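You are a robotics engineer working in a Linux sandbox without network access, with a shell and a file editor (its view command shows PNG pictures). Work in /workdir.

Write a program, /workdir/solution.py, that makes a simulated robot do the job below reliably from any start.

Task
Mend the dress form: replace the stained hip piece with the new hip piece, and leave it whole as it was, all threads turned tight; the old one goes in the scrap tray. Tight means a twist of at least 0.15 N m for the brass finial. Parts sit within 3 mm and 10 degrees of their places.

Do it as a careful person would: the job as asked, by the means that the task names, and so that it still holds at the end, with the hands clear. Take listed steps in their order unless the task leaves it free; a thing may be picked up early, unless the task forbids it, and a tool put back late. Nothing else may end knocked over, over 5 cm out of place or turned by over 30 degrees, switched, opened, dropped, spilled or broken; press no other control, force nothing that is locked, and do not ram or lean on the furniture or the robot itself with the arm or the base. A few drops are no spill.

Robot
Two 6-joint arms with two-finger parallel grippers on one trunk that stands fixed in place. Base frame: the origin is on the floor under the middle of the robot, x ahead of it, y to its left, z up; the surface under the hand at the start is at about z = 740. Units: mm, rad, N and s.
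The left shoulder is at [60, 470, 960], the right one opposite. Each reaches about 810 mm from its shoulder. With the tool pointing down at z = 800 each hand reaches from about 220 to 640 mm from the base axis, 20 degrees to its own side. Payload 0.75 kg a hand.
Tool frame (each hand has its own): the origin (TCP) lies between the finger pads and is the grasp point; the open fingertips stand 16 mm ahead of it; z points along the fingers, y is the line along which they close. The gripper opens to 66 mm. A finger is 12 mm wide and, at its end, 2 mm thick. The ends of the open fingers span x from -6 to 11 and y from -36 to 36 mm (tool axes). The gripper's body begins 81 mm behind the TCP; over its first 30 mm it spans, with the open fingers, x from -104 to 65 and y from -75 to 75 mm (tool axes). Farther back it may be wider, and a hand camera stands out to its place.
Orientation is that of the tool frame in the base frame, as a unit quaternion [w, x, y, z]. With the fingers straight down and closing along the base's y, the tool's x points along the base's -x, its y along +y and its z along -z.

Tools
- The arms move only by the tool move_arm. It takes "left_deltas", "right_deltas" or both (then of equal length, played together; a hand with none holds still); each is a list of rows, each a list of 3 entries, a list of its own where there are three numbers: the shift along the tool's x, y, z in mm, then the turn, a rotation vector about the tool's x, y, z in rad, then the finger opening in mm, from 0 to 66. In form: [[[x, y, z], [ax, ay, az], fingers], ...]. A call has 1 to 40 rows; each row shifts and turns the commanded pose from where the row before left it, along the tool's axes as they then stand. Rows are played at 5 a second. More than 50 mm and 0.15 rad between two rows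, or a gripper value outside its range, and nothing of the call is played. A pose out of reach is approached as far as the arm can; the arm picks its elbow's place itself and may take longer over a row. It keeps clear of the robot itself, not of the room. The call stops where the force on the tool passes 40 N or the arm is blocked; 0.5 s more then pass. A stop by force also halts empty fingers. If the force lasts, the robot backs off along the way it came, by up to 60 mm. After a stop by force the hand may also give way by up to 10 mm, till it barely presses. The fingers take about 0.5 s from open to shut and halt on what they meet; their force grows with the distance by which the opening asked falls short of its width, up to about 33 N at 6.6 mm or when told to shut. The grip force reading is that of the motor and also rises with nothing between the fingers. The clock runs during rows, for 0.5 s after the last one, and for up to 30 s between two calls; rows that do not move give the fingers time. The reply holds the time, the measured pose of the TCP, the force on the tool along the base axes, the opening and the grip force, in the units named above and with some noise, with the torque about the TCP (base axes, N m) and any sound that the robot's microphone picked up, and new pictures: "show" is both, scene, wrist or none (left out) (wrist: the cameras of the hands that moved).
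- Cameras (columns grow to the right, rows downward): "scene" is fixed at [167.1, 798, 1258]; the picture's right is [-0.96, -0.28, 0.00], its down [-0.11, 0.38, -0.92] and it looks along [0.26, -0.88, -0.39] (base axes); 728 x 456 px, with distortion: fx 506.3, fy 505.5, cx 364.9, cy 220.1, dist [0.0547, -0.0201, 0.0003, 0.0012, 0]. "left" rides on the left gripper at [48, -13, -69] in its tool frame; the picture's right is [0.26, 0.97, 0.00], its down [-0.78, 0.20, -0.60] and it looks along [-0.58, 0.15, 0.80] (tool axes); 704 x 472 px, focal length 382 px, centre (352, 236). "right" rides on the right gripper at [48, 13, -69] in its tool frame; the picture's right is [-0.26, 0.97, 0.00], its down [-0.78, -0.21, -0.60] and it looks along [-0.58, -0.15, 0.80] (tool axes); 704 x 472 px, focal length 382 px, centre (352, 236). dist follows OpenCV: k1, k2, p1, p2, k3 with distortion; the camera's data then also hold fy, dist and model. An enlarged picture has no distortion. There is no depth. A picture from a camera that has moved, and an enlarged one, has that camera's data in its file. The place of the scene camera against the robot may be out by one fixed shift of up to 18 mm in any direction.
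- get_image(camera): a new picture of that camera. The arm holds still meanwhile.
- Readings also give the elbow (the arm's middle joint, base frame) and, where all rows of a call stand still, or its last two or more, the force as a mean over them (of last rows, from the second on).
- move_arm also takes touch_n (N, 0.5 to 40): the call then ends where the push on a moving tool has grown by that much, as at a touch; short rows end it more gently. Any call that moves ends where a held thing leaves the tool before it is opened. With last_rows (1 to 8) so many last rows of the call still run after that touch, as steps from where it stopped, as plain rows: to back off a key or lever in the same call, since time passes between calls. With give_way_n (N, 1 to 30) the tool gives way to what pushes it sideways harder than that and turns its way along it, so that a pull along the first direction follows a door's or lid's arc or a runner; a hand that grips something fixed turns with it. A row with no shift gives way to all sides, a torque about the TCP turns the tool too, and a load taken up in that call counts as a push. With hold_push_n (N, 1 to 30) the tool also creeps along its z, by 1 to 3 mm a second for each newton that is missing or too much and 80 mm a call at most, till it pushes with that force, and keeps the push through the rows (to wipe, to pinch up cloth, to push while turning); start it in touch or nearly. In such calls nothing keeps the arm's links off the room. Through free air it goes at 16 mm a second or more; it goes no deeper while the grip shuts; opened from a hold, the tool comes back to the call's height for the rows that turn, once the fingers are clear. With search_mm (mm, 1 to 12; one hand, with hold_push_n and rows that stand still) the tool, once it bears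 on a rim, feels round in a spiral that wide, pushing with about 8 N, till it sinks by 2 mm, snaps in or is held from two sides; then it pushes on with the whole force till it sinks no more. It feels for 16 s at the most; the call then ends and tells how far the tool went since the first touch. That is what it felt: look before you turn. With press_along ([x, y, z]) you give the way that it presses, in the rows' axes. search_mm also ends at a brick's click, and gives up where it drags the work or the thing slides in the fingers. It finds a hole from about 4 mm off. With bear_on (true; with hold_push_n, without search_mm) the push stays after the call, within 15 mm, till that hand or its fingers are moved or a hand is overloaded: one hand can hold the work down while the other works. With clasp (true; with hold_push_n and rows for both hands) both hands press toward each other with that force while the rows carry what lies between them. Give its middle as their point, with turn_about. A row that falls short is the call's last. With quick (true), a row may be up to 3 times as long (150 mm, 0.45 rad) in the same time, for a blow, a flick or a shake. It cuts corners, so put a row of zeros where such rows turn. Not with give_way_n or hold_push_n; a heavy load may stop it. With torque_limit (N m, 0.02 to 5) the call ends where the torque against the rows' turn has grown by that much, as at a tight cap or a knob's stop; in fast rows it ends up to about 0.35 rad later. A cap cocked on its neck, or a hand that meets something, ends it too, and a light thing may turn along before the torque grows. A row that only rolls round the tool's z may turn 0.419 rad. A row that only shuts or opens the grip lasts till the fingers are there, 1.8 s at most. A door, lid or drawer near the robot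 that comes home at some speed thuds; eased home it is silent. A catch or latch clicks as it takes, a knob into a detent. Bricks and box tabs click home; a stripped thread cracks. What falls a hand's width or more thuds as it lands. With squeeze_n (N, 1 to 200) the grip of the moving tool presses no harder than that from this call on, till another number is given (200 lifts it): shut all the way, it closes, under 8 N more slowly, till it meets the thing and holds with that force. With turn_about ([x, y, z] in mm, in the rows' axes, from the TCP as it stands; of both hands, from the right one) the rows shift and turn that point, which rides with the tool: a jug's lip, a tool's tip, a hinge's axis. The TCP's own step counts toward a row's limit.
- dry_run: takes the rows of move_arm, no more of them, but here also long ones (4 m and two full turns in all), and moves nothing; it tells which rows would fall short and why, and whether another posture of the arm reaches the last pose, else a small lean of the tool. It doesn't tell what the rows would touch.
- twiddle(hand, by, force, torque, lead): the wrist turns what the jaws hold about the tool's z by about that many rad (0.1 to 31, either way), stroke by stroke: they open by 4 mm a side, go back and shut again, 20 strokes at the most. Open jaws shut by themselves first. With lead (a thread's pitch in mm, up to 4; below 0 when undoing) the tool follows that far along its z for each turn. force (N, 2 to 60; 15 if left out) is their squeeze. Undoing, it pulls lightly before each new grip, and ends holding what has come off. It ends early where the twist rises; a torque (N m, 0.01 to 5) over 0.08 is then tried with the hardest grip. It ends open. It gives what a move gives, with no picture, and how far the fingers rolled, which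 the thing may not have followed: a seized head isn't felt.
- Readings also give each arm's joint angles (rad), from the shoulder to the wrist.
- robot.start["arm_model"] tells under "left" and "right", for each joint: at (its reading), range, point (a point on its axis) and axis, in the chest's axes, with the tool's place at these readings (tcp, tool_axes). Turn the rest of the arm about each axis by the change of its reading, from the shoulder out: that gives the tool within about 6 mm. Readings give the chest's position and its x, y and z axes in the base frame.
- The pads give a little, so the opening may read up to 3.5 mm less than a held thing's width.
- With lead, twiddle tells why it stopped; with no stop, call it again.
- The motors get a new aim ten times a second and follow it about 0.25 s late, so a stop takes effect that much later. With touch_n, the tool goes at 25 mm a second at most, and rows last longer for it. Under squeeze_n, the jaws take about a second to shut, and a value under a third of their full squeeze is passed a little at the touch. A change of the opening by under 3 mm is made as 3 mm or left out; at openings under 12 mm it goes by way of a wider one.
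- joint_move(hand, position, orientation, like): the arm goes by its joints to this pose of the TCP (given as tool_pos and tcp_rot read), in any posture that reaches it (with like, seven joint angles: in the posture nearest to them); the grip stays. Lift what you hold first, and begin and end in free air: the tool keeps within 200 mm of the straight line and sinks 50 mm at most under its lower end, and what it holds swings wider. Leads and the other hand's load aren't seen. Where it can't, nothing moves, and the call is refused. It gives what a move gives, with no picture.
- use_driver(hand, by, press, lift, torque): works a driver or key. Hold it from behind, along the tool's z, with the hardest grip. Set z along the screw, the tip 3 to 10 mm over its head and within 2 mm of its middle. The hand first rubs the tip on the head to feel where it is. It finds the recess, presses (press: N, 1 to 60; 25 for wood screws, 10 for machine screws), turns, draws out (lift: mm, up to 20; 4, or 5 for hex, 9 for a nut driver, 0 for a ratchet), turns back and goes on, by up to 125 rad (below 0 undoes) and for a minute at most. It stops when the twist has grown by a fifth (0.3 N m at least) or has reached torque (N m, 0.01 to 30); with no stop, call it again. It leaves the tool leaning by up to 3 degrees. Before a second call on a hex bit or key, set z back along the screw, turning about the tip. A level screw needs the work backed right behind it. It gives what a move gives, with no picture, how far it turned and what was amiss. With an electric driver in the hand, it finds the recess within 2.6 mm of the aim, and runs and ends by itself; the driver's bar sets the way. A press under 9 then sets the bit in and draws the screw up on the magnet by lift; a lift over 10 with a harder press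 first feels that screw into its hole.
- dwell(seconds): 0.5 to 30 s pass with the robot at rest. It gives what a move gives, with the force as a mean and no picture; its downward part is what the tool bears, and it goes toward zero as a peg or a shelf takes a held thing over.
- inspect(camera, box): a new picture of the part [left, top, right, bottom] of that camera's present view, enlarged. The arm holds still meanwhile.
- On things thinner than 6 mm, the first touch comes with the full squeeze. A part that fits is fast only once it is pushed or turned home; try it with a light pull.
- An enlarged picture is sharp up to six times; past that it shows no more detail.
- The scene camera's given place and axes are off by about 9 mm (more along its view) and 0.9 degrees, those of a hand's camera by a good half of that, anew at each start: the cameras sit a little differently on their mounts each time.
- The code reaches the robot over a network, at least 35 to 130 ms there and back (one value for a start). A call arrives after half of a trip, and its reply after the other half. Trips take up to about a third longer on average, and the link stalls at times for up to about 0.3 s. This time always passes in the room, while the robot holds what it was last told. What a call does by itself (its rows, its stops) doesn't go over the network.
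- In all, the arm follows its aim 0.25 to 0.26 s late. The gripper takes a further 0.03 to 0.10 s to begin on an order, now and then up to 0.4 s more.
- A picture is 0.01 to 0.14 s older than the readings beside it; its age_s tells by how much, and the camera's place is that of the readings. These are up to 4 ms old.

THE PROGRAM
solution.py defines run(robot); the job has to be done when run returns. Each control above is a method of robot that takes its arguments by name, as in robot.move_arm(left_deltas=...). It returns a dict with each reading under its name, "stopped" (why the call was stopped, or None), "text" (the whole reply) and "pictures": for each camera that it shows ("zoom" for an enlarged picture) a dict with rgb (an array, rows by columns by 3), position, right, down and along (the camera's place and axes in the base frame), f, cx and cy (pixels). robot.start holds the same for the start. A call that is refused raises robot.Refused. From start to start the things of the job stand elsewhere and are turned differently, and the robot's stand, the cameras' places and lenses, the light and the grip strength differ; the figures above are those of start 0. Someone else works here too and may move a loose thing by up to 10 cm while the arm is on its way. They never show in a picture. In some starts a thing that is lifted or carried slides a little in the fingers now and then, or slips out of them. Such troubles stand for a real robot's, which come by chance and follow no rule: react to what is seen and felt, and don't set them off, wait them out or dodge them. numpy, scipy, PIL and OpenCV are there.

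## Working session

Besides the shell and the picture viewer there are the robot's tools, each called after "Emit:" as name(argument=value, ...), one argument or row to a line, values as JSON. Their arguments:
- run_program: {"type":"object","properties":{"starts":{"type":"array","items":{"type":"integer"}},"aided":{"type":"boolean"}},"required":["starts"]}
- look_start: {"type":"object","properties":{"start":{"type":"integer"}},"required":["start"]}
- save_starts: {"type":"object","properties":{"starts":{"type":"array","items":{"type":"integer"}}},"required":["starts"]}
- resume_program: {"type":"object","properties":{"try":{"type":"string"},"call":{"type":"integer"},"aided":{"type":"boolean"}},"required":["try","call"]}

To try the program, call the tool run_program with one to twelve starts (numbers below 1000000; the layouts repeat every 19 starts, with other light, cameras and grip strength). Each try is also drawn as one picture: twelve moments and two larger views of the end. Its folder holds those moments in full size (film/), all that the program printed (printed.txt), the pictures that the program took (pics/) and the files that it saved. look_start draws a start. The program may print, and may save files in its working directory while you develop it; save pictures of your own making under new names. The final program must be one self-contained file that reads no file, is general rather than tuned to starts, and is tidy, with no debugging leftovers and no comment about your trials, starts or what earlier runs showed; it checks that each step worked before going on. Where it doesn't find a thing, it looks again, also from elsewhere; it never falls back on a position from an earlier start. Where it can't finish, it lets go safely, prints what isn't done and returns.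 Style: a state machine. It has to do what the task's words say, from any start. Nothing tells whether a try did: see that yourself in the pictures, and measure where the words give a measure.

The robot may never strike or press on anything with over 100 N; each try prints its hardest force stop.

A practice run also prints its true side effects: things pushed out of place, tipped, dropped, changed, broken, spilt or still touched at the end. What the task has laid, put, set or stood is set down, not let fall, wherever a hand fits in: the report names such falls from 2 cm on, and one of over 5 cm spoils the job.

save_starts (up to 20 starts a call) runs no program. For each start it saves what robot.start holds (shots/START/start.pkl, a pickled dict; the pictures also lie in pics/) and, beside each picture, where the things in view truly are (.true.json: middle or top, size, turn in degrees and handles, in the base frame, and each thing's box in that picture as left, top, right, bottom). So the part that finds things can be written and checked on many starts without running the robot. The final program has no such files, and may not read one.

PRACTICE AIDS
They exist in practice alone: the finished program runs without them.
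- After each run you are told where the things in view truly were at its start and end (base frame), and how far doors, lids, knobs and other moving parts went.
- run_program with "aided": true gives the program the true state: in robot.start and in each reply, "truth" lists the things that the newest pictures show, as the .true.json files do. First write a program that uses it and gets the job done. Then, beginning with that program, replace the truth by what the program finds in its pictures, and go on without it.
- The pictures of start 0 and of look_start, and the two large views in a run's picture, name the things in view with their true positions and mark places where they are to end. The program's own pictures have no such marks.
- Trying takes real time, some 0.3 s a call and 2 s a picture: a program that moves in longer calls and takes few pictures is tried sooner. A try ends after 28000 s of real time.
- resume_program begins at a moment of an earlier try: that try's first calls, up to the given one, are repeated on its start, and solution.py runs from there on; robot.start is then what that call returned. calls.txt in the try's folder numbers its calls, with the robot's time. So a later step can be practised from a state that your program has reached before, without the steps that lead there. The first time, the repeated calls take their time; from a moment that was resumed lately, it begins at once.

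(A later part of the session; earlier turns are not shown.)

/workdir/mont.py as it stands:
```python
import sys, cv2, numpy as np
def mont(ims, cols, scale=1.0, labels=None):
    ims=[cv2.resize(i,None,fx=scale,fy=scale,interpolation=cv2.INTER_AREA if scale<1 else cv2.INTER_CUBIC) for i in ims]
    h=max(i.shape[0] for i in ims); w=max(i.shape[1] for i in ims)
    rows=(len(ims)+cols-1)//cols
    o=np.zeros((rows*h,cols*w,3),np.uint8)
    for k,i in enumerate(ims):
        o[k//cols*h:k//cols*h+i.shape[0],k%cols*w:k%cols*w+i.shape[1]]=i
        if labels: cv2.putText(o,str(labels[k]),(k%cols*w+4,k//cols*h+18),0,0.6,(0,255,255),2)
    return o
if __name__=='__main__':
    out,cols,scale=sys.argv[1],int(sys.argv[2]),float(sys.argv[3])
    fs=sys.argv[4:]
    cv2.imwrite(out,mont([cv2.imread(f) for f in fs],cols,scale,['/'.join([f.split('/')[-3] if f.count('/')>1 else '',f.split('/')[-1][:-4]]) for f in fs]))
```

```bash
cd /workdir; for s in 4 17 0; do tail -9 runs/026_start$s/log.txt | cut -c1-170 | head -8; echo; done; sed -n '/== put/,$p' runs/026_start7/log.txt | grep -v '   T' | cut -c1-190
```

```text
 377.0   fit#84 1 finial s0.10 n103 d[-0.1  0.   0.2 -0.   0.   0. ] sd[0.1 0.1 0.3] | stand s0.67 n143 d[ 0.  -0.  -0.1  0.  -0.   0. ] sd[0.1 0.1 0.3]
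 377.0   fit#85 1 finial s0.14 n102 d[-0.2  0.1  0.1  0.   0.   0. ] sd[0.1 0.1 0.3] | stand s0.66 n143 d[ 0.1 -0.1 -0.1  0.   0.   0. ] sd[0.1 0.1 0.3]
 377.0   height 213.56 stand [387.3  37.4 742.3] yaw-90 tilt0.5 [([381.0, 40.0, 851.0], -89.0), ([381.0, 40.0, 969.0], 93.0)]
 380.8   settle left [ 1.1  0.3 -0.2 -0.  -0.1  0. ] -> [-0.2  0.6  1.3  0.   0.2 -0.1] miss 1.5 n3
 381.8   jaws left 0 {'squeeze_n': 200} 23.9
 388.5   swing 47 twist 0.02 open 23.9 off [-0.3 -1.4 -1.5 -0.  -0.2  0.2]
 390.1   glide left [386.  39. 992.] left [ 0.4  0.3 -0.9 -0.1 -0.2  0.1] F [0.3, 0.0, -0.1]
 390.1 !! Trouble("the left arm can't follow its line")

 458.7   fit#114 1 finial s0.66 n123 d[-0.3 -0.1 -0.3 -0.1  0.1 -0. ] sd[0.1 0.1 0.3] | stand s0.62 n126 d[ 0.1  0.   0.2 -0.   0.  -0.2] sd[0.1 0.1 0.3]
 458.7   fit#115 1 finial s0.60 n124 d[-0.3 -0.1 -0.5 -0.1  0.1 -0. ] sd[0.1 0.1 0.3] | stand s0.62 n128 d[ 0.1  0.   0.4  0.   0.  -0.1] sd[0.1 0.1 0.3]
 458.7   height 214.33 stand [459.3 -60.4 740.4] yaw-100 tilt0.1 [([454.0, -54.0, 851.0], -99.0), ([454.0, -54.0, 970.0], -156.0)]
 462.9   settle right [-0.3 -1.4 -0.3  0.1 -0.2 -0.2] -> [-0.9 -0.5 -0.8  0.3  0.1  0.1] miss 1.3 n3
 463.9   jaws right 0 {'squeeze_n': 200} 24.0
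 469.2   swing 116 twist -0.00 open 24.0 off [-0.1 -0.7 -1.3 -0.3  0.5 -0.3]
 470.8   glide right [460. -61. 990.] left [-0.4 -0.3  4.   0.3 -0.3  0.1] F [-3.3, -3.0, -2.9]
 470.8 !! Trouble("the right arm can't follow its line")

 389.9   fit#103 1 finial s0.58 n119 d[-0.4  0.2 -0.   0.2  0.4 -0. ] sd[0.1 0.1 0.3] | stand s0.59 n118 d[ 0.1 -0.1 -0.1  0.   0.  -0.2] sd[0.1 0.1 0.3]
 389.9   fit#104 1 finial s0.45 n118 d[-0.3  0.2 -0.2  0.1  0.3 -0. ] sd[0.1 0.1 0.3] | stand s0.59 n121 d[ 0.1 -0.1  0.   0.   0.  -0.2] sd[0.1 0.1 0.3]
 389.9   height 212.87 stand [465.2  86.7 742.2] yaw-111 tilt0.3 [([466.0, 86.0, 851.0], -112.0), ([466.0, 86.0, 970.0], 160.0)]
 394.0   settle left [ 0.7 -0.2  1.6 -0.1 -0.1  0. ] -> [-0.8  0.3  1.8  0.1  0.2 -0.1] miss 2.0 n3
 395.2   jaws left 0 {'squeeze_n': 200} 23.8
 400.7   swing 36 twist -0.02 open 23.8 off [ 0.6  0.5  0.  -0.1 -0.1  0.6]
 402.4   glide left [464.  87. 990.] left [ 0.5 -0.8 -0.5 -0.2 -0.1  0.2] F [-2.0, 3.2, -1.0]
 402.4 !! Trouble("the left arm can't follow its line")

 570.5 == put call 216 
 570.5   way right dip90 az-172 cost85 [250.    0.  741.1] yaw-72 tilt0.0 0s
 580.1   go left [ 0.   -0.51  1.87  0.    1.5   0.3 ] err [ 5. -3. -1. -1. -1. -2.] 8s
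 585.3   go right [ 1.19  0.74  1.31  0.    1.11 -2.11] err [-3. 17. -0.  0.  2. -3.] 5s
 585.3   fit#130 1 finial s0.48 n84 d[ 0.4 -0.3  1.3 -0.8  0.7 -0. ] sd[0.7 0.7 0.7]
 587.8   glide right [251.  -1. 764.] left [-1.   2.2  4.3  0.5 -0.2  0.2] F [0.5, -1.0, -1.8]
 588.9   settle right [-1.   2.2  4.3  0.5 -0.2  0.2] -> [-1.1 -1.1  0.1  0.3 -0.5  0.3] miss 1.6 n1
 591.1   glide right [251.  -1. 754.] left [ 0.   1.8 -2.9  0.5 -0.3  0.2] F [-1.8, -4.5, 7.7]
 592.8   jaws right 44.0 {} 44.0
 595.0   glide right [251.  -3. 802.] left [-0.3  1.5  5.9  0.6 -0.3  0.1] F [0.3, 1.4, -1.0]
 595.0   fit#131 1 finial s0.62 n96 d[ 1.3 -3.2 -0.5  0.2  1.  -0. ] sd[0.7 0.7 0.8]
 595.0 == decide call 227 
 595.0 == take call 227 neck ring
 595.0   way right dip90 az173 cost7 [408.2 -81.9 938.9] yaw-112 tilt0.3 0s
 599.9   go right [ 0.86  0.63  0.84 -0.02  1.67 -2.18] err [ -6.   8. -17.  -2.  11.  -4.] 2s
 599.9   fit#132 1 stand s0.55 n286 d[-0.5 -0.6  0.3  0.  -0.   0. ] sd[0.7 0.7 0.6]
 601.2   settle right [-3.7  0.8 -0.8  0.1  0.   0.1] -> [-0.  -0.4 -0.1 -0.2 -1.  -0. ] miss 0.6 n1
 603.4   glide right [406. -82. 957.] left [-0.1  0.6  7.2  0.6 -0.3  0.1] F [-1.2, -1.0, -1.1]
 603.4   fit#133 1 stand s0.59 n212 d[ 0.3  0.3  0.1  0.  -0.   0. ] sd[0.7 0.7 0.4]
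 604.7   settle right [ 0.2  1.   7.3  0.6 -0.3  0.1] -> [-0.  -0.3  0.5  0.3 -0.4 -0.1] miss 0.6 n1
 606.6   jaws right 0 {'squeeze_n': 12} 29.7
 609.8   glide right [ 406.  -81. 1009.] left [ 0.2  0.1 -2.2 -0.2  0.1  0. ] F [-3.0, -4.4, -2.9]
 609.8   fit#134 1 neck ring s0.66 n118 d[-0.8  0.7  0.1 -0.4 -0.5  0. ] sd[0.7 0.7 0.7]
 609.8 == put call 236 neck ring
 609.8   way right dip90 az-171 cost106 [ 250.  -152.   741.1] yaw-96 tilt0.0 0s
 615.4   go right [ 1.04  0.37  1.99 -0.    0.8  -2.28] err [ 4. -1.  1.  2. -8. -2.] 5s
 615.4   fit#135 1 neck ring s0.69 n118 d[-0.1  0.  -0.   0.1 -0.  -0. ] sd[0.7 0.7 0.7]
 618.1   glide right [ 250. -152.  766.] left [ 2.2  1.1  0.2  0.4 -0.2 -0.1] F [-0.4, -1.0, 0.5]
 618.1   settle right [ 2.2  1.1  0.2  0.4 -0.2 -0.1] -> [ 2.2  1.1  0.2  0.4 -0.2 -0.1] miss 2.5 n0
 620.3   glide right [ 250. -152.  756.] left [ 0.8 -0.7 -2.2  0.1 -0.  -0. ] F [-2.6, -2.2, 7.7]
 622.0   jaws right 50.5 {} 50.6
 624.2   glide right [ 249. -151.  803.] left [ 1.7 -0.1  2.9  0.3 -0.4  0. ] F [-0.3, 0.4, -0.1]
 624.2   fit#136 1 neck ring s0.65 n130 d[-0.7  0.7 -0.5 -0.2 -1.2 -0. ] sd[0.7 0.7 0.7]
 624.2 == decide call 244 
 624.2 == take call 244 bust piece
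 624.2   way left dip38 az-112 cost105 [408.  -82.1 851.3] yaw-112 tilt0.3 0s
 631.6   go right [-0.   -0.51  1.87 -0.    1.5  -0.3 ] err [ 6.  4. -1. -7.  2.  6.] 4s
 636.4   go left [-0.69  0.84  1.   -0.9   1.18  1.57] err [-4.  2. -5.  4.  3. -3.] 3s
 636.4   fit#137 1 stand s0.59 n323 d[-0.1  0.2  0.  -0.  -0.   0.2] sd[0.7 0.7 0.6]
 638.9   settle left [ 1.5  1.9 -0.1 -0.1  0.1  0.6] -> [ 0.5  0.2  0.5 -1.2  0.   0.3] miss 0.9 n2
 641.9   glide left [410. -76. 872.] left [ 0.9  0.3 -2.5  0.2  0.  -0.1] F [-1.5, 0.9, -0.7]
 641.9   fit#138 1 stand s0.69 n184 d[ 0.5 -0.1  0.1  0.  -0.   0.4] sd[0.7 0.7 0.4]
 643.2   settle left [ 1.4  0.2 -2.4  0.2  0.   0.3] -> [ 0.5  0.2 -0.4  0.1  0.1 -0.1] miss 0.7 n1
 644.6   jaws left 0 {'squeeze_n': 20} 44.0
 651.1   glide left [ 409.  -76. 1011.] left [ 1.5 -0.6 -1.3 -0.3 -0.1  0.1] F [-4.1, 4.0, -2.5]
 651.1   fit#139 1 bust piece s0.60 n143 d[-0.4 -0.8  0.1  0.2  0.1 -0.2] sd[0.7 0.7 0.6]
 651.1 == put call 255 bust piece
 651.1   way left dip38 az-72 cost167 [554.  380.  741.1] yaw-72 tilt0.0 0s
 658.3   go left [ 0.14  0.7   1.69 -1.13  1.01  2.19] err [-1.  0.  8.  1. -9.  6.] 6s
 658.3   fit#140 1 bust piece s0.66 n144 d[ 0.1 -0.1  0.  -0.  -0.1 -0.1] sd[0.7 0.7 0.6]
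 660.8   glide left [550. 386. 769.] left [ 0.7  0.3 -1.3 -0.   0.1 -0.1] F [1.8, -0.3, -0.8]
 660.8   settle left [ 0.7  0.3 -1.3 -0.   0.1 -0.1] -> [ 0.7  0.3 -1.3 -0.   0.1 -0.1] miss 1.5 n0
 663.0   glide left [550. 386. 759.] left [-1.2  0.5 -5.   0.4  0.3  0. ] F [-2.3, 0.4, 3.7]
 664.7   jaws left 63.0 {} 62.9
 667.7   glide left [532. 442. 809.] left [ 1.5 -0.   0.7  0.3 -0.1 -0. ] F [1.8, 0.2, 0.3]
 667.7   fit#141 1 bust piece s0.72 n255 d[ 0.5 -1.1  1.8 -0.2 -0.5 -0.5] sd[0.7 0.7 0.7]
 667.7 == decide call 263 
 667.7 == take call 263 stained hip piece
 667.7   way right dip33 az69 cost26 [408.4 -82.  789.4] yaw-111 tilt0.3 0s
 673.0   go left [ 0.   -0.51  1.87  0.    1.5   0.3 ] err [ 19.   1.  -9. -11.  10.  17.] 3s
 679.6   go right [ 0.58  0.32  2.25  2.06  0.61 -2.55] err [-3. -1.  7.  0. -1. -9.] 4s
 679.6   fit#142 1 stand s0.70 n215 d[ 0.4 -0.3 -0.  -0.  -0.  -0.8] sd[0.7 0.7 0.6]
 681.0   settle right [ 0.5  2.5  1.9  0.4  0.1 -0.9] -> [-0.2  0.3  0.5 -0.2 -0.2 -0.1] miss 0.6 n1
 684.0   glide right [406. -89. 826.] left [-1.  -1.  -1.9 -0.1  0.2  0.1] F [-0.4, 0.0, 1.4]
 684.0   fit#143 1 stand s0.63 n157 d[ 0.1  0.3  0.1 -0.  -0.   0. ] sd[0.7 0.7 0.4]
 685.3   settle right [-1.  -0.6 -1.9 -0.1  0.2  0.1] -> [-0.1 -0.2 -0.6  0.2 -0.1  0.1] miss 0.6 n1
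 686.4   jaws right 0 {'squeeze_n': 20} 53.9
 696.2   glide right [ 405.  -89. 1027.] left [ 0.4 -1.1  5.8  0.2 -0.3 -0.1] F [0.9, 0.7, -0.9]
 696.2   fit#144 1 stained hip piece s0.65 n139 d[-0.5  0.3  0.   0.6 -0.4  0.2] sd[0.7 0.7 0.6]
 696.2 == put call 274 stained hip piece
 696.2   way right dip33 az-55 cost14 [ 389.2 -368.2  744.9] yaw125 tilt0.0 0s
 705.9   go right [ 0.83  0.47  2.15  2.03 -1.15 -0.56] err [-1. -2.  4.  6.  2. -2.] 7s
 705.9   fit#145 1 stained hip piece s0.64 n135 d[ 0.1  0.2 -0.   0.3 -0.1  0.3] sd[0.7 0.7 0.6]
 708.6   glide right [ 385. -362.  789.] left [-0.8 -0.5 -0.1 -0.2  0.2  0.1] F [-1.0, -0.7, -0.8]
 708.6   settle right [-0.8 -0.5 -0.1 -0.2  0.2  0.1] -> [-0.8 -0.5 -0.1 -0.2  0.2  0.1] miss 1.0 n0
 710.7   glide right [ 385. -362.  779.] left [-0.5 -0.7 -3.4 -0.1  0.2  0. ] F [-1.8, -0.7, 4.0]
 712.3   jaws right 66.0 {} 66.0
 715.4   glide right [ 350. -311.  824.] left [ 0.7 -0.7  2.3  0.2 -0.3 -0.3] F [0.7, 0.1, -1.3]
 715.4   fit#146 1 stained hip piece s0.78 n174 d[ 0.4  1.4  0.2 -0.  -0.4  0. ] sd[0.7 0.7 0.7]
 715.4 == decide call 283 
 715.4 == take call 283 new hip piece
 715.4   way left dip90 az-37 cost74 [371.5 293.5 747.8] yaw154 tilt12.4 1s
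 723.8   go right [-0.   -0.51  1.87 -0.    1.5  -0.3 ] err [ 8.  4. -4. -7.  3. 11.] 4s
 726.9   go left [-0.33  0.17  2.06 -0.23  0.92  0.27] err [ 3.  2. -1.  0.  4.  4.] 1s
 726.9   fit#147 1 new hip piece s0.73 n157 d[-0.   0.2 -0.1  0.1  0.3  0. ] sd[0.7 0.7 0.7]
 726.9   settle left [ 0.8 -1.1  0.4  0.1  0.1  0.2] -> [ 0.8 -1.1  0.4  0.1  0.1  0.2] miss 1.4 n0
 730.0   glide left [376. 303. 795.] left [-1.   0.2  0.4  0.1  0.3 -0.1] F [0.1, -0.1, -0.2]
 730.0   fit#148 1 new hip piece s0.75 n151 d[-0.   0.1  0.   0.1  0.1 -0.1] sd[0.7 0.7 0.6]
 730.0   settle left [-0.9  0.2  0.4  0.2  0.4 -0.1] -> [-0.9  0.2  0.4  0.2  0.4 -0.1] miss 1.1 n0
 731.4   jaws left 0 {'squeeze_n': 20} 50.6
 734.6   glide left [376. 303. 844.] left [-2.6  0.6 -0.5 -0.1  0.2 -0. ] F [0.5, -0.7, -1.0]
 734.6   fit#149 1 new hip piece s0.74 n150 d[ 0.4  0.3  0.1 -0.1 -0.1  0.1] sd[0.7 0.7 0.6]
 734.6 == put call 291 new hip piece
 734.6   way left dip90 az-108 cost118 [364.  418.  741.1] yaw72 tilt0.0 1s
 740.5   go left [-0.19  0.12  2.24  0.04  0.79  1.68] err [ 2. -1.  1. -1. -2.  3.] 4s
 740.5   fit#150 1 new hip piece s0.75 n149 d[ 0.3 -0.1  0.  -0.1 -0.3  0.5] sd[0.7 0.7 0.6]
 743.2   glide left [363. 416. 796.] left [ 0.5  0.1  0.5 -0.1 -0.4 -0.1] F [-0.3, 0.0, -1.7]
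 743.2   settle left [ 0.5  0.1  0.5 -0.1 -0.4 -0.1] -> [ 0.5  0.1  0.5 -0.1 -0.4 -0.1] miss 0.7 n0
 745.2   glide left [363. 416. 786.] left [ 0.   0.6 -3.5  0.   0.  -0.1] F [-4.6, 1.1, 12.2]
 746.9   jaws left 66.0 {} 65.6
 749.9   glide left [364. 416. 864.] left [-1.9  0.5  0.1  0.   0.3 -0.2] F [0.7, 0.1, -0.1]
 749.9   fit#151 1 new hip piece s0.74 n145 d[-0.  -0.7  0.3 -0.1 -0.4 -0.3] sd[0.7 0.7 0.7]
 749.9 == decide call 299 
 749.9 == take call 299 new hip piece
 749.9   way left dip33 az-108 cost12 [364.  417.3 741.4] yaw72 tilt0.4 0s
 754.9   go left [ 0.42  0.65  1.83 -0.62  1.5   2.64] err [-3. -2.  9. -2. -6.  5.] 2s
 754.9   fit#152 1 new hip piece s0.76 n171 d[-0.3 -0.3  0.4  0.2 -0.2  0.4] sd[0.7 0.7 0.7]
 756.2   settle left [ 0.4  1.4  1.4  0.2 -0.1  0.5] -> [-0.6  0.5 -0.4  0.7 -0.1 -0.1] miss 0.9 n1
 759.2   glide left [366. 424. 778.] left [-0.5 -0.1  0.2  0.1 -0.3 -0.1] F [-0.5, 0.7, -0.8]
 759.2   fit#153 1 new hip piece s0.68 n122 d[ 0.2 -0.1  0.3 -0.   0.   0.4] sd[0.7 0.7 0.6]
 759.2   settle left [-0.3 -0.2  0.4  0.1 -0.2  0.3] -> [-0.3 -0.2  0.4  0.1 -0.2  0.3] miss 0.5 n0
 760.5   jaws left 0 {'squeeze_n': 20} 54.3
 763.6   glide left [366. 424. 828.] left [ 0.1 -0.6  0.2 -0.1  0.2  0.1] F [0.8, 0.3, -1.4]
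 763.6   fit#154 1 new hip piece s0.65 n127 d[ 0.7 -0.4  0.2 -0.  -0.  -0.1] sd[0.7 0.7 0.7]
 763.6 == put call 307 new hip piece
 763.6   way left dip33 az-112 cost104 [408.9 -82.  789.4] yaw68 tilt0.3 0s
 774.0   go left [-0.77  0.9   0.56 -0.89  1.34  1.23] err [ 1.  2. -9.  8.  3. -1.] 7s
 774.0   fit#155 1 new hip piece s0.65 n128 d[ 0.1 -0.3  0.1 -0.4  0.   0.1] sd[0.7 0.7 0.7]
 778.7   go right [ 0.4  -0.    2.02  1.16  0.9  -1.71] err [  5.  -4.  -3. -11.   0.   8.] 4s
 787.4   go right [ 1.36  0.1   2.27 -2.    1.   -2.53] err [ 4.  2.  0. -3.  3. -0.] 6s
 787.4   fit#156 2 new hip piece s0.75 n293 d[-0.   1.1 -0.4  0.4  0.3 -0.9] sd[0.5 0.5 0.5] | stand s0.68 n187 d[-0.9 -0.4  0.5  0.  -0.  -1. ] sd[0.5 0.5 0.5]
 789.6   glide left [ 410.  -75. 1007.] left [-0.4  0.1  1.6  0.  -0.2 -0.3] F [-0.4, 0.6, -1.1]
 795.7   settle left [-0.4  0.1 -2.4  0.  -0.2 -0.3] -> [ 0.7 -0.6  1.8 -0.2  0.5  1.3] miss 1.2 n5
 795.7   fit#157 1 new hip piece s0.71 n174 d[ 0.6 -0.   0.2 -0.3 -1.1  0.5] sd[0.6 0.4 0.4] | stand s0.66 n62 d[-0.1  0.   0.  -0.  -0.  -0. ] sd[0.5 0.4 0.4]
 797.8   glide left [410. -75. 993.] left [ 0.8 -0.3  6.7 -0.5 -0.6  0. ] F [0.5, -0.3, -1.0]
 799.7   glide left [410. -75. 977.] left [ 0.6 -0.3  1.8 -0.  -0.1  0.1] F [-0.5, -0.1, -0.4]
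 801.9   glide left [410. -75. 953.] left [ 0.4 -0.3  1.7 -0.1 -0.2 -0.1] F [1.9, -2.3, -1.7]
 804.1   glide left [410. -75. 928.] left [ 0.6  0.1 -4.6  0.5  0.1  0.2] F [-5.5, 3.1, -0.7]
 805.7   glide left [410. -75. 937.] left [ 0.6 -0.1  1.4 -0.2  0.4  0.4] F [2.3, -2.3, -0.7]
 805.7   fit#158 1 new hip piece s0.85 n159 d[-0.3  0.  -0.1  0.1  0.8 -0.2] sd[0.6 0.4 0.4] | stand s0.64 n37 d[-0.1  0.1 -0.  -0.  -0.  -0. ] sd[0.5 0.4 0.4]
 807.0   settle left [ 0.3  0.  -0.  -0.3 -0.4  0.6] -> [0.2 0.1 0.1 0.1 0.3 1.1] miss 0.3 n1
 807.0   fit#159 1 new hip piece s0.86 n159 d[ 0.1  0.1 -0.1  0.1 -0.  -0. ] sd[0.6 0.4 0.4] | stand s0.66 n36 d[-0.1  0.1 -0.  -0.  -0.  -0. ] sd[0.5 0.4 0.4]
 808.5   glide left [410. -75. 928.] left [ 0.4 -0.5  2.6 -0.1 -0.1  0. ] F [1.5, -1.4, -0.9]
 810.8   glide left [410. -75. 898.] left [-0.1 -0.4  2.2 -0.  -0.2 -0.4] F [1.0, -0.4, -0.9]
 813.3   glide left [410. -75. 868.] left [ 0.3 -0.5 -0.4 -0.1  0.2 -0.1] F [-1.2, -1.5, -3.1]
 815.9   glide left [410. -75. 838.] left [ 0.  -0.4  0.2  0.1  0.3  0.1] F [3.3, -2.7, -0.8]
 817.5   glide left [410. -75. 829.] left [-0.2 -0.6  1.4 -0.1  0.1 -0. ] F [2.0, -2.7, -0.4]
 819.0   glide left [410. -75. 823.] left [-0.4  0.  -2.6  0.3  0.2 -0.1] F [0.6, 0.9, 0.9]
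 820.8   jaws left 66.0 {} 66.0
 823.8   glide left [434. -17. 867.] left [ 0.2 -2.3  2.7 -0.1 -0.3  0. ] F [-1.8, 1.3, 0.6]
 832.4   go right [ 1.18  0.36  2.36 -2.12  0.8   1.42] err [-2.  1.  1.  2.  2.  0.] 5s
 832.4   fit#160 1 new hip piece s0.70 n218 d[-0.2 -0.4 -0.3  0.2  0.1 -0.4] sd[0.6 0.6 0.6] | stand s0.85 n56 d[ 0.7  0.3 -0.2 -0.  -0.   1.3] sd[0.7 0.7 0.6]
 832.4 == decide call 340 
 832.4 == take call 340 bust piece
 832.4   way left dip38 az-73 cost13 [554.5 378.9 742.9] yaw-72 tilt0.5 0s
 838.4   go right [-0.   -0.51  1.87 -0.    1.5  -0.3 ] err [-3.  5. -0.  5. -3. -6.] 3s
 843.8   go left [ 0.27  0.7   1.7  -1.06  1.09  2.24] err [ 0.  5.  3.  5.  2. -1.] 3s
 843.8   fit#161 1 bust piece s0.05 n252 d[ 1.4  3.6  1.4 -0.3  0.1  0.4] sd[0.8 1.1 0.7]
 843.8 !! Lost('the bust piece is not where it was')
 843.8 dress form sta [406.0, -80.0, 851.0] -111.0 0; new hip piece [406.0, -81.0, 819.0] 67.0 0; bust piece [630.0, 397.0, 784.0] -64.0 0; oak neck ring [248.0, -150.0, 745.0] -94.0 0; bras
```

View /workdir/runs/026_start7/film.png

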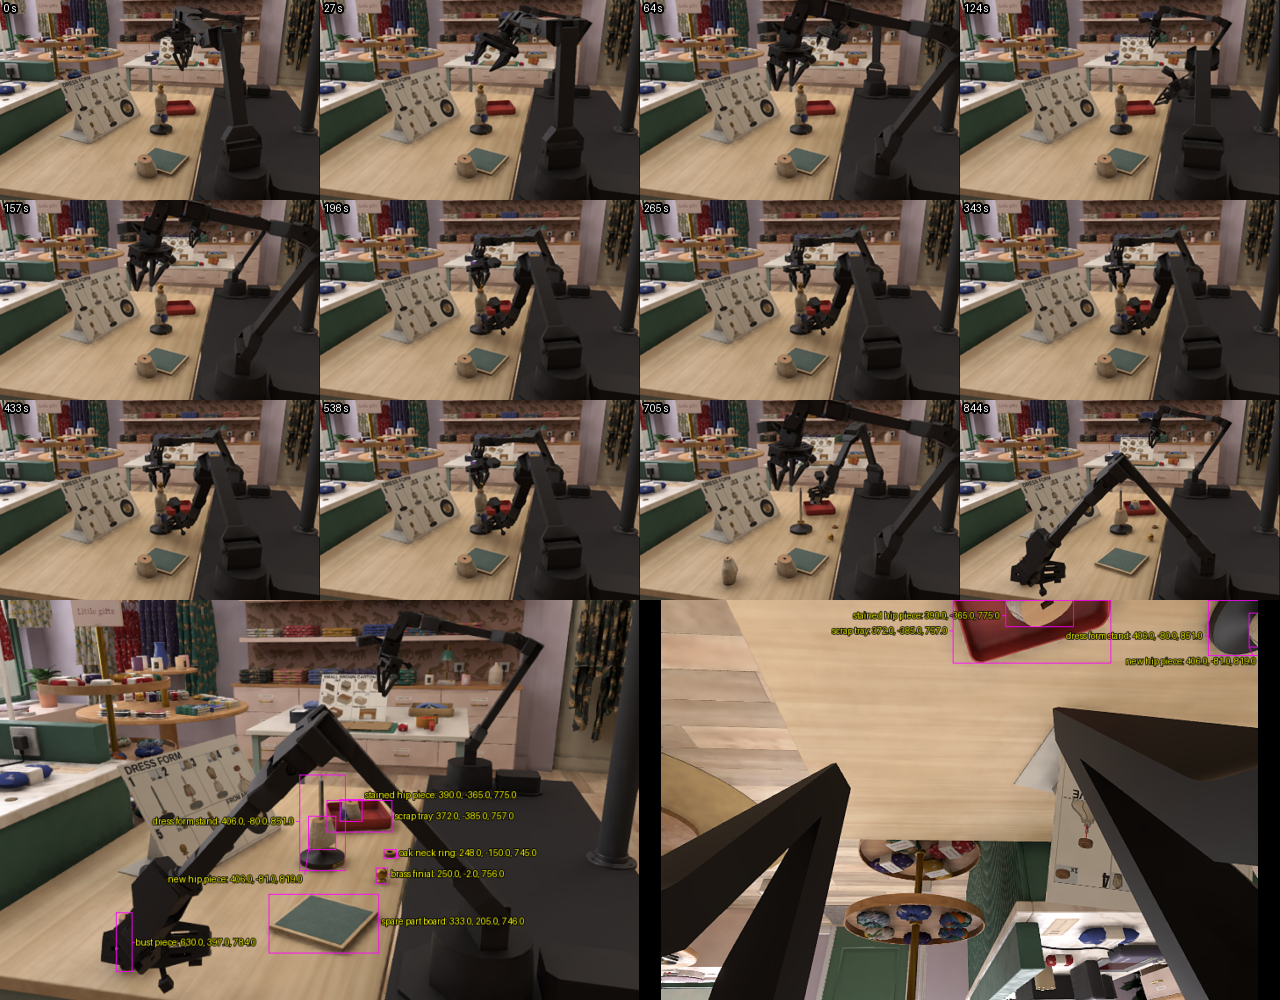

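```bash
cd /workdir && grep -E '   T' runs/026_start7/log.txt | sed -E 's/^( *[0-9.]+).*(bust piece[^;]*);.*/\1 \2/' | tail -9; tail -4 runs/026_start7/calls.txt | cut -c1-200; ls runs/026_start7/film; cat runs/026_start7/printed.txt | head; grep -E 'height|finial s' runs/026_start4/log.txt | grep height | cut -c1-150; grep height runs/026_start0/log.txt | cut -c1-150
```

```text
 696.2 bust piece [549.0, 382.0, 784.0] -72.0 0
 715.4 bust piece [549.0, 382.0, 784.0] -72.0 0
 715.4 bust piece [549.0, 382.0, 784.0] -72.0 0
 734.6 bust piece [549.0, 382.0, 784.0] -72.0 0
 749.9 bust piece [549.0, 382.0, 784.0] -72.0 0
 749.9 bust piece [549.0, 382.0, 784.0] -72.0 0
 763.6 bust piece [549.0, 382.0, 784.0] -72.0 0
 832.4 bust piece [549.0, 382.0, 784.0] -72.0 0
 832.4 bust piece [549.0, 382.0, 784.0] -72.0 0
340 832.5 s inspect
341 838.4 s move_arm
342 843.8 s move_arm
343 843.9 s inspect
00_0s.png
01_27s.png
02_64s.png
03_124s.png
04_157s.png
05_196s.png
06_265s.png
07_343s.png
08_433s.png
09_538s.png
10_705s.png
11_844s.png
TAKE: the bust piece is not where it was
Not done.
 169.6   height 208.00 stand [386.9  36.6 742.3] yaw-91 tilt0.5 [([379.0, 38.0, 851.0], -90.0), ([379.0, 38.0, 964.0], -90.0)]
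 178.4   height 208.00 stand [386.4  36.4 742.4] yaw-91 tilt0.5 [([379.0, 38.0, 851.0], -90.0), ([379.0, 38.0, 964.0], -90.0)]
 196.2   height 208.56 stand [386.4  36.5 742.5] yaw-91 tilt0.5 [([379.0, 38.0, 851.0], -90.0), ([379.0, 38.0, 964.0], 101.0)]
 216.3   height 209.11 stand [386.5  36.6 742.5] yaw-90 tilt0.5 [([380.0, 39.0, 851.0], -89.0), ([380.0, 39.0, 965.0], -59.0)]
 233.8   height 209.67 stand [386.5  36.7 742.5] yaw-90 tilt0.5 [([380.0, 39.0, 851.0], -89.0), ([380.0, 39.0, 966.0], 142.0)]
 253.8   height 210.22 stand [386.7  36.6 742.5] yaw-90 tilt0.5 [([380.0, 39.0, 851.0], -89.0), ([380.0, 39.0, 966.0], -20.0)]
 273.9   height 210.78 stand [386.6  36.9 742.5] yaw-90 tilt0.5 [([380.0, 39.0, 851.0], -89.0), ([380.0, 39.0, 967.0], -180.0)]
 293.9   height 211.33 stand [386.8  36.7 742.4] yaw-90 tilt0.5 [([380.0, 39.0, 851.0], -89.0), ([380.0, 39.0, 967.0], 18.0)]
 313.9   height 211.89 stand [387.1  36.9 742.3] yaw-90 tilt0.5 [([380.0, 39.0, 851.0], -90.0), ([380.0, 39.0, 968.0], -144.0)]
 333.9   height 212.44 stand [387.   36.9 742.4] yaw-90 tilt0.5 [([380.0, 39.0, 851.0], -90.0), ([380.0, 39.0, 968.0], 57.0)]
 354.1   height 213.00 stand [387.   36.9 742.3] yaw-90 tilt0.5 [([380.0, 39.0, 851.0], -90.0), ([380.0, 39.0, 969.0], -105.0)]
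 377.0   height 213.56 stand [387.3  37.4 742.3] yaw-90 tilt0.5 [([381.0, 40.0, 851.0], -89.0), ([381.0, 40.0, 969.0], 93.0)]
 166.8   height 206.81 stand [464.1  85.5 740.8] yaw-111 tilt0.3 [([465.0, 86.0, 851.0], -110.0), ([465.0, 86.0, 964.0], -110.0)]
 173.7   height 207.41 stand [464.2  86.  741.1] yaw-110 tilt0.3 [([465.0, 86.0, 851.0], -110.0), ([465.0, 86.0, 964.0], -110.0)]
 190.2   height 207.51 stand [464.   85.9 741.2] yaw-110 tilt0.3 [([465.0, 86.0, 851.0], -110.0), ([465.0, 86.0, 964.0], 48.0)]
 207.9   height 207.88 stand [464.   85.8 741.3] yaw-110 tilt0.3 [([465.0, 86.0, 851.0], -110.0), ([465.0, 86.0, 965.0], -153.0)]
 223.2   height 208.51 stand [464.1  85.8 741.5] yaw-110 tilt0.3 [([465.0, 86.0, 851.0], -111.0), ([465.0, 86.0, 965.0], 6.0)]
 238.7   height 208.58 stand [464.3  86.1 741.6] yaw-111 tilt0.3 [([465.0, 86.0, 851.0], -111.0), ([465.0, 86.0, 966.0], 165.0)]
 256.4   height 208.96 stand [464.5  86.4 741.8] yaw-111 tilt0.3 [([465.0, 86.0, 851.0], -111.0), ([465.0, 86.0, 966.0], -37.0)]
 274.1   height 209.58 stand [464.7  86.4 741.9] yaw-111 tilt0.3 [([465.0, 86.0, 851.0], -111.0), ([465.0, 86.0, 967.0], 122.0)]
 291.8   height 209.87 stand [464.6  86.4 742. ] yaw-111 tilt0.3 [([465.0, 86.0, 851.0], -111.0), ([465.0, 86.0, 967.0], -78.0)]
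 309.6   height 210.19 stand [464.8  86.5 741.9] yaw-111 tilt0.3 [([466.0, 86.0, 851.0], -111.0), ([466.0, 86.0, 967.0], 82.0)]
 327.4   height 210.84 stand [465.   86.6 742.1] yaw-111 tilt0.3 [([466.0, 86.0, 851.0], -112.0), ([466.0, 86.0, 968.0], -120.0)]
 342.7   height 211.34 stand [465.1  86.7 742.1] yaw-111 tilt0.3 [([466.0, 86.0, 851.0], -112.0), ([466.0, 86.0, 968.0], 41.0)]
 358.0   height 211.76 stand [465.   86.7 742.1] yaw-111 tilt0.3 [([466.0, 86.0, 851.0], -112.0), ([466.0, 86.0, 969.0], -159.0)]
 372.2   height 211.87 stand [465.   86.8 742.1] yaw-111 tilt0.3 [([466.0, 86.0, 851.0], -112.0), ([466.0, 86.0, 969.0], 0.0)]
 389.9   height 212.87 stand [465.2  86.7 742.2] yaw-111 tilt0.3 [([466.0, 86.0, 851.0], -112.0), ([466.0, 86.0, 970.0], 160.0)]
```

```bash
cd /workdir && sed -n '/== unscrew/,$p' runs/026_start4/log.txt | grep fit# | sed -n '2,7p;32,37p' | cut -c1-170; python3 mont.py v/a.jpg 2 1.0 runs/026_start4/f/014.jpg runs/026_start4/f/017.jpg runs/026_start4/f/047.jpg runs/026_start0/f/017.jpg
```

```text
 169.6   fit#14 1 stand s0.60 n221 d[-0.9 -0.7 -0.5  0.   0.  -0.1] sd[0.7 0.7 0.7]
 169.6   fit#15 1 finial s0.29 n70 d[-0.1  0.1 -0.2  0.   0.1 -0. ] sd[0.1 0.1 0.3] | stand s0.61 n135 d[ 0.  -0.   0.1  0.   0.   0.1] sd[0.1 0.1 0.3]
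 169.6   fit#16 1 finial s0.30 n69 d[-0.   0.  -0.1  0.  -0.   0. ] sd[0.1 0.1 0.3] | stand s0.64 n129 d[-0.  -0.  -0.   0.   0.   0.1] sd[0.1 0.1 0.3]
 169.6   fit#17 1 finial s0.22 n97 d[-0.1  0.  -0.2  0.   0.   0. ] sd[0.1 0.1 0.3] | stand s0.64 n129 d[ 0.  -0.   0.1  0.   0.   0.1] sd[0.1 0.1 0.3]
 169.6   fit#18 1 finial s0.17 n97 d[ 0. -0.  0. -0. -0.  0.] sd[0.1 0.1 0.3] | stand s0.63 n129 d[-0.   0.  -0.1  0.   0.   0. ] sd[0.1 0.1 0.3]
 169.6   fit#19 1 finial s0.19 n95 d[ 0.1 -0.1  0.3 -0.1 -0.  -0. ] sd[0.1 0.1 0.3] | stand s0.63 n129 d[-0.   0.  -0.3 -0.   0.   0. ] sd[0.1 0.1 0.3]
 253.8   fit#44 1 stand s0.65 n234 d[ 0.2 -0.1 -0.   0.  -0.   0. ] sd[0.6 0.6 0.4]
 253.8   fit#45 1 finial s0.09 n113 d[-0.   0.1 -0.1  0.   0.   0. ] sd[0.1 0.1 0.3] | stand s0.73 n128 d[ 0. -0. -0.  0. -0.  0.] sd[0.1 0.1 0.3]
 253.8   fit#46 1 finial s0.09 n109 d[-0.1  0.1  0.   0.   0.  -0. ] sd[0.1 0.1 0.3] | stand s0.73 n128 d[ 0.  -0.  -0.1  0.   0.   0. ] sd[0.1 0.1 0.3]
 253.8   fit#47 1 finial s0.10 n107 d[-0.1  0.1  0.1  0.   0.   0. ] sd[0.1 0.1 0.3] | stand s0.73 n128 d[ 0.  -0.  -0.1  0.   0.   0. ] sd[0.1 0.1 0.3]
 253.8   fit#48 1 finial s0.11 n105 d[-0.1  0.1  0.2  0.1  0.   0. ] sd[0.1 0.1 0.3] | stand s0.73 n128 d[ 0.  -0.  -0.2  0.   0.  -0. ] sd[0.1 0.1 0.3]
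 253.8   fit#49 1 finial s0.14 n105 d[-0.1  0.1  0.1  0.1  0.   0. ] sd[0.1 0.1 0.3] | stand s0.72 n128 d[ 0.1 -0.1 -0.1  0.   0.   0. ] sd[0.1 0.1 0.3]
```

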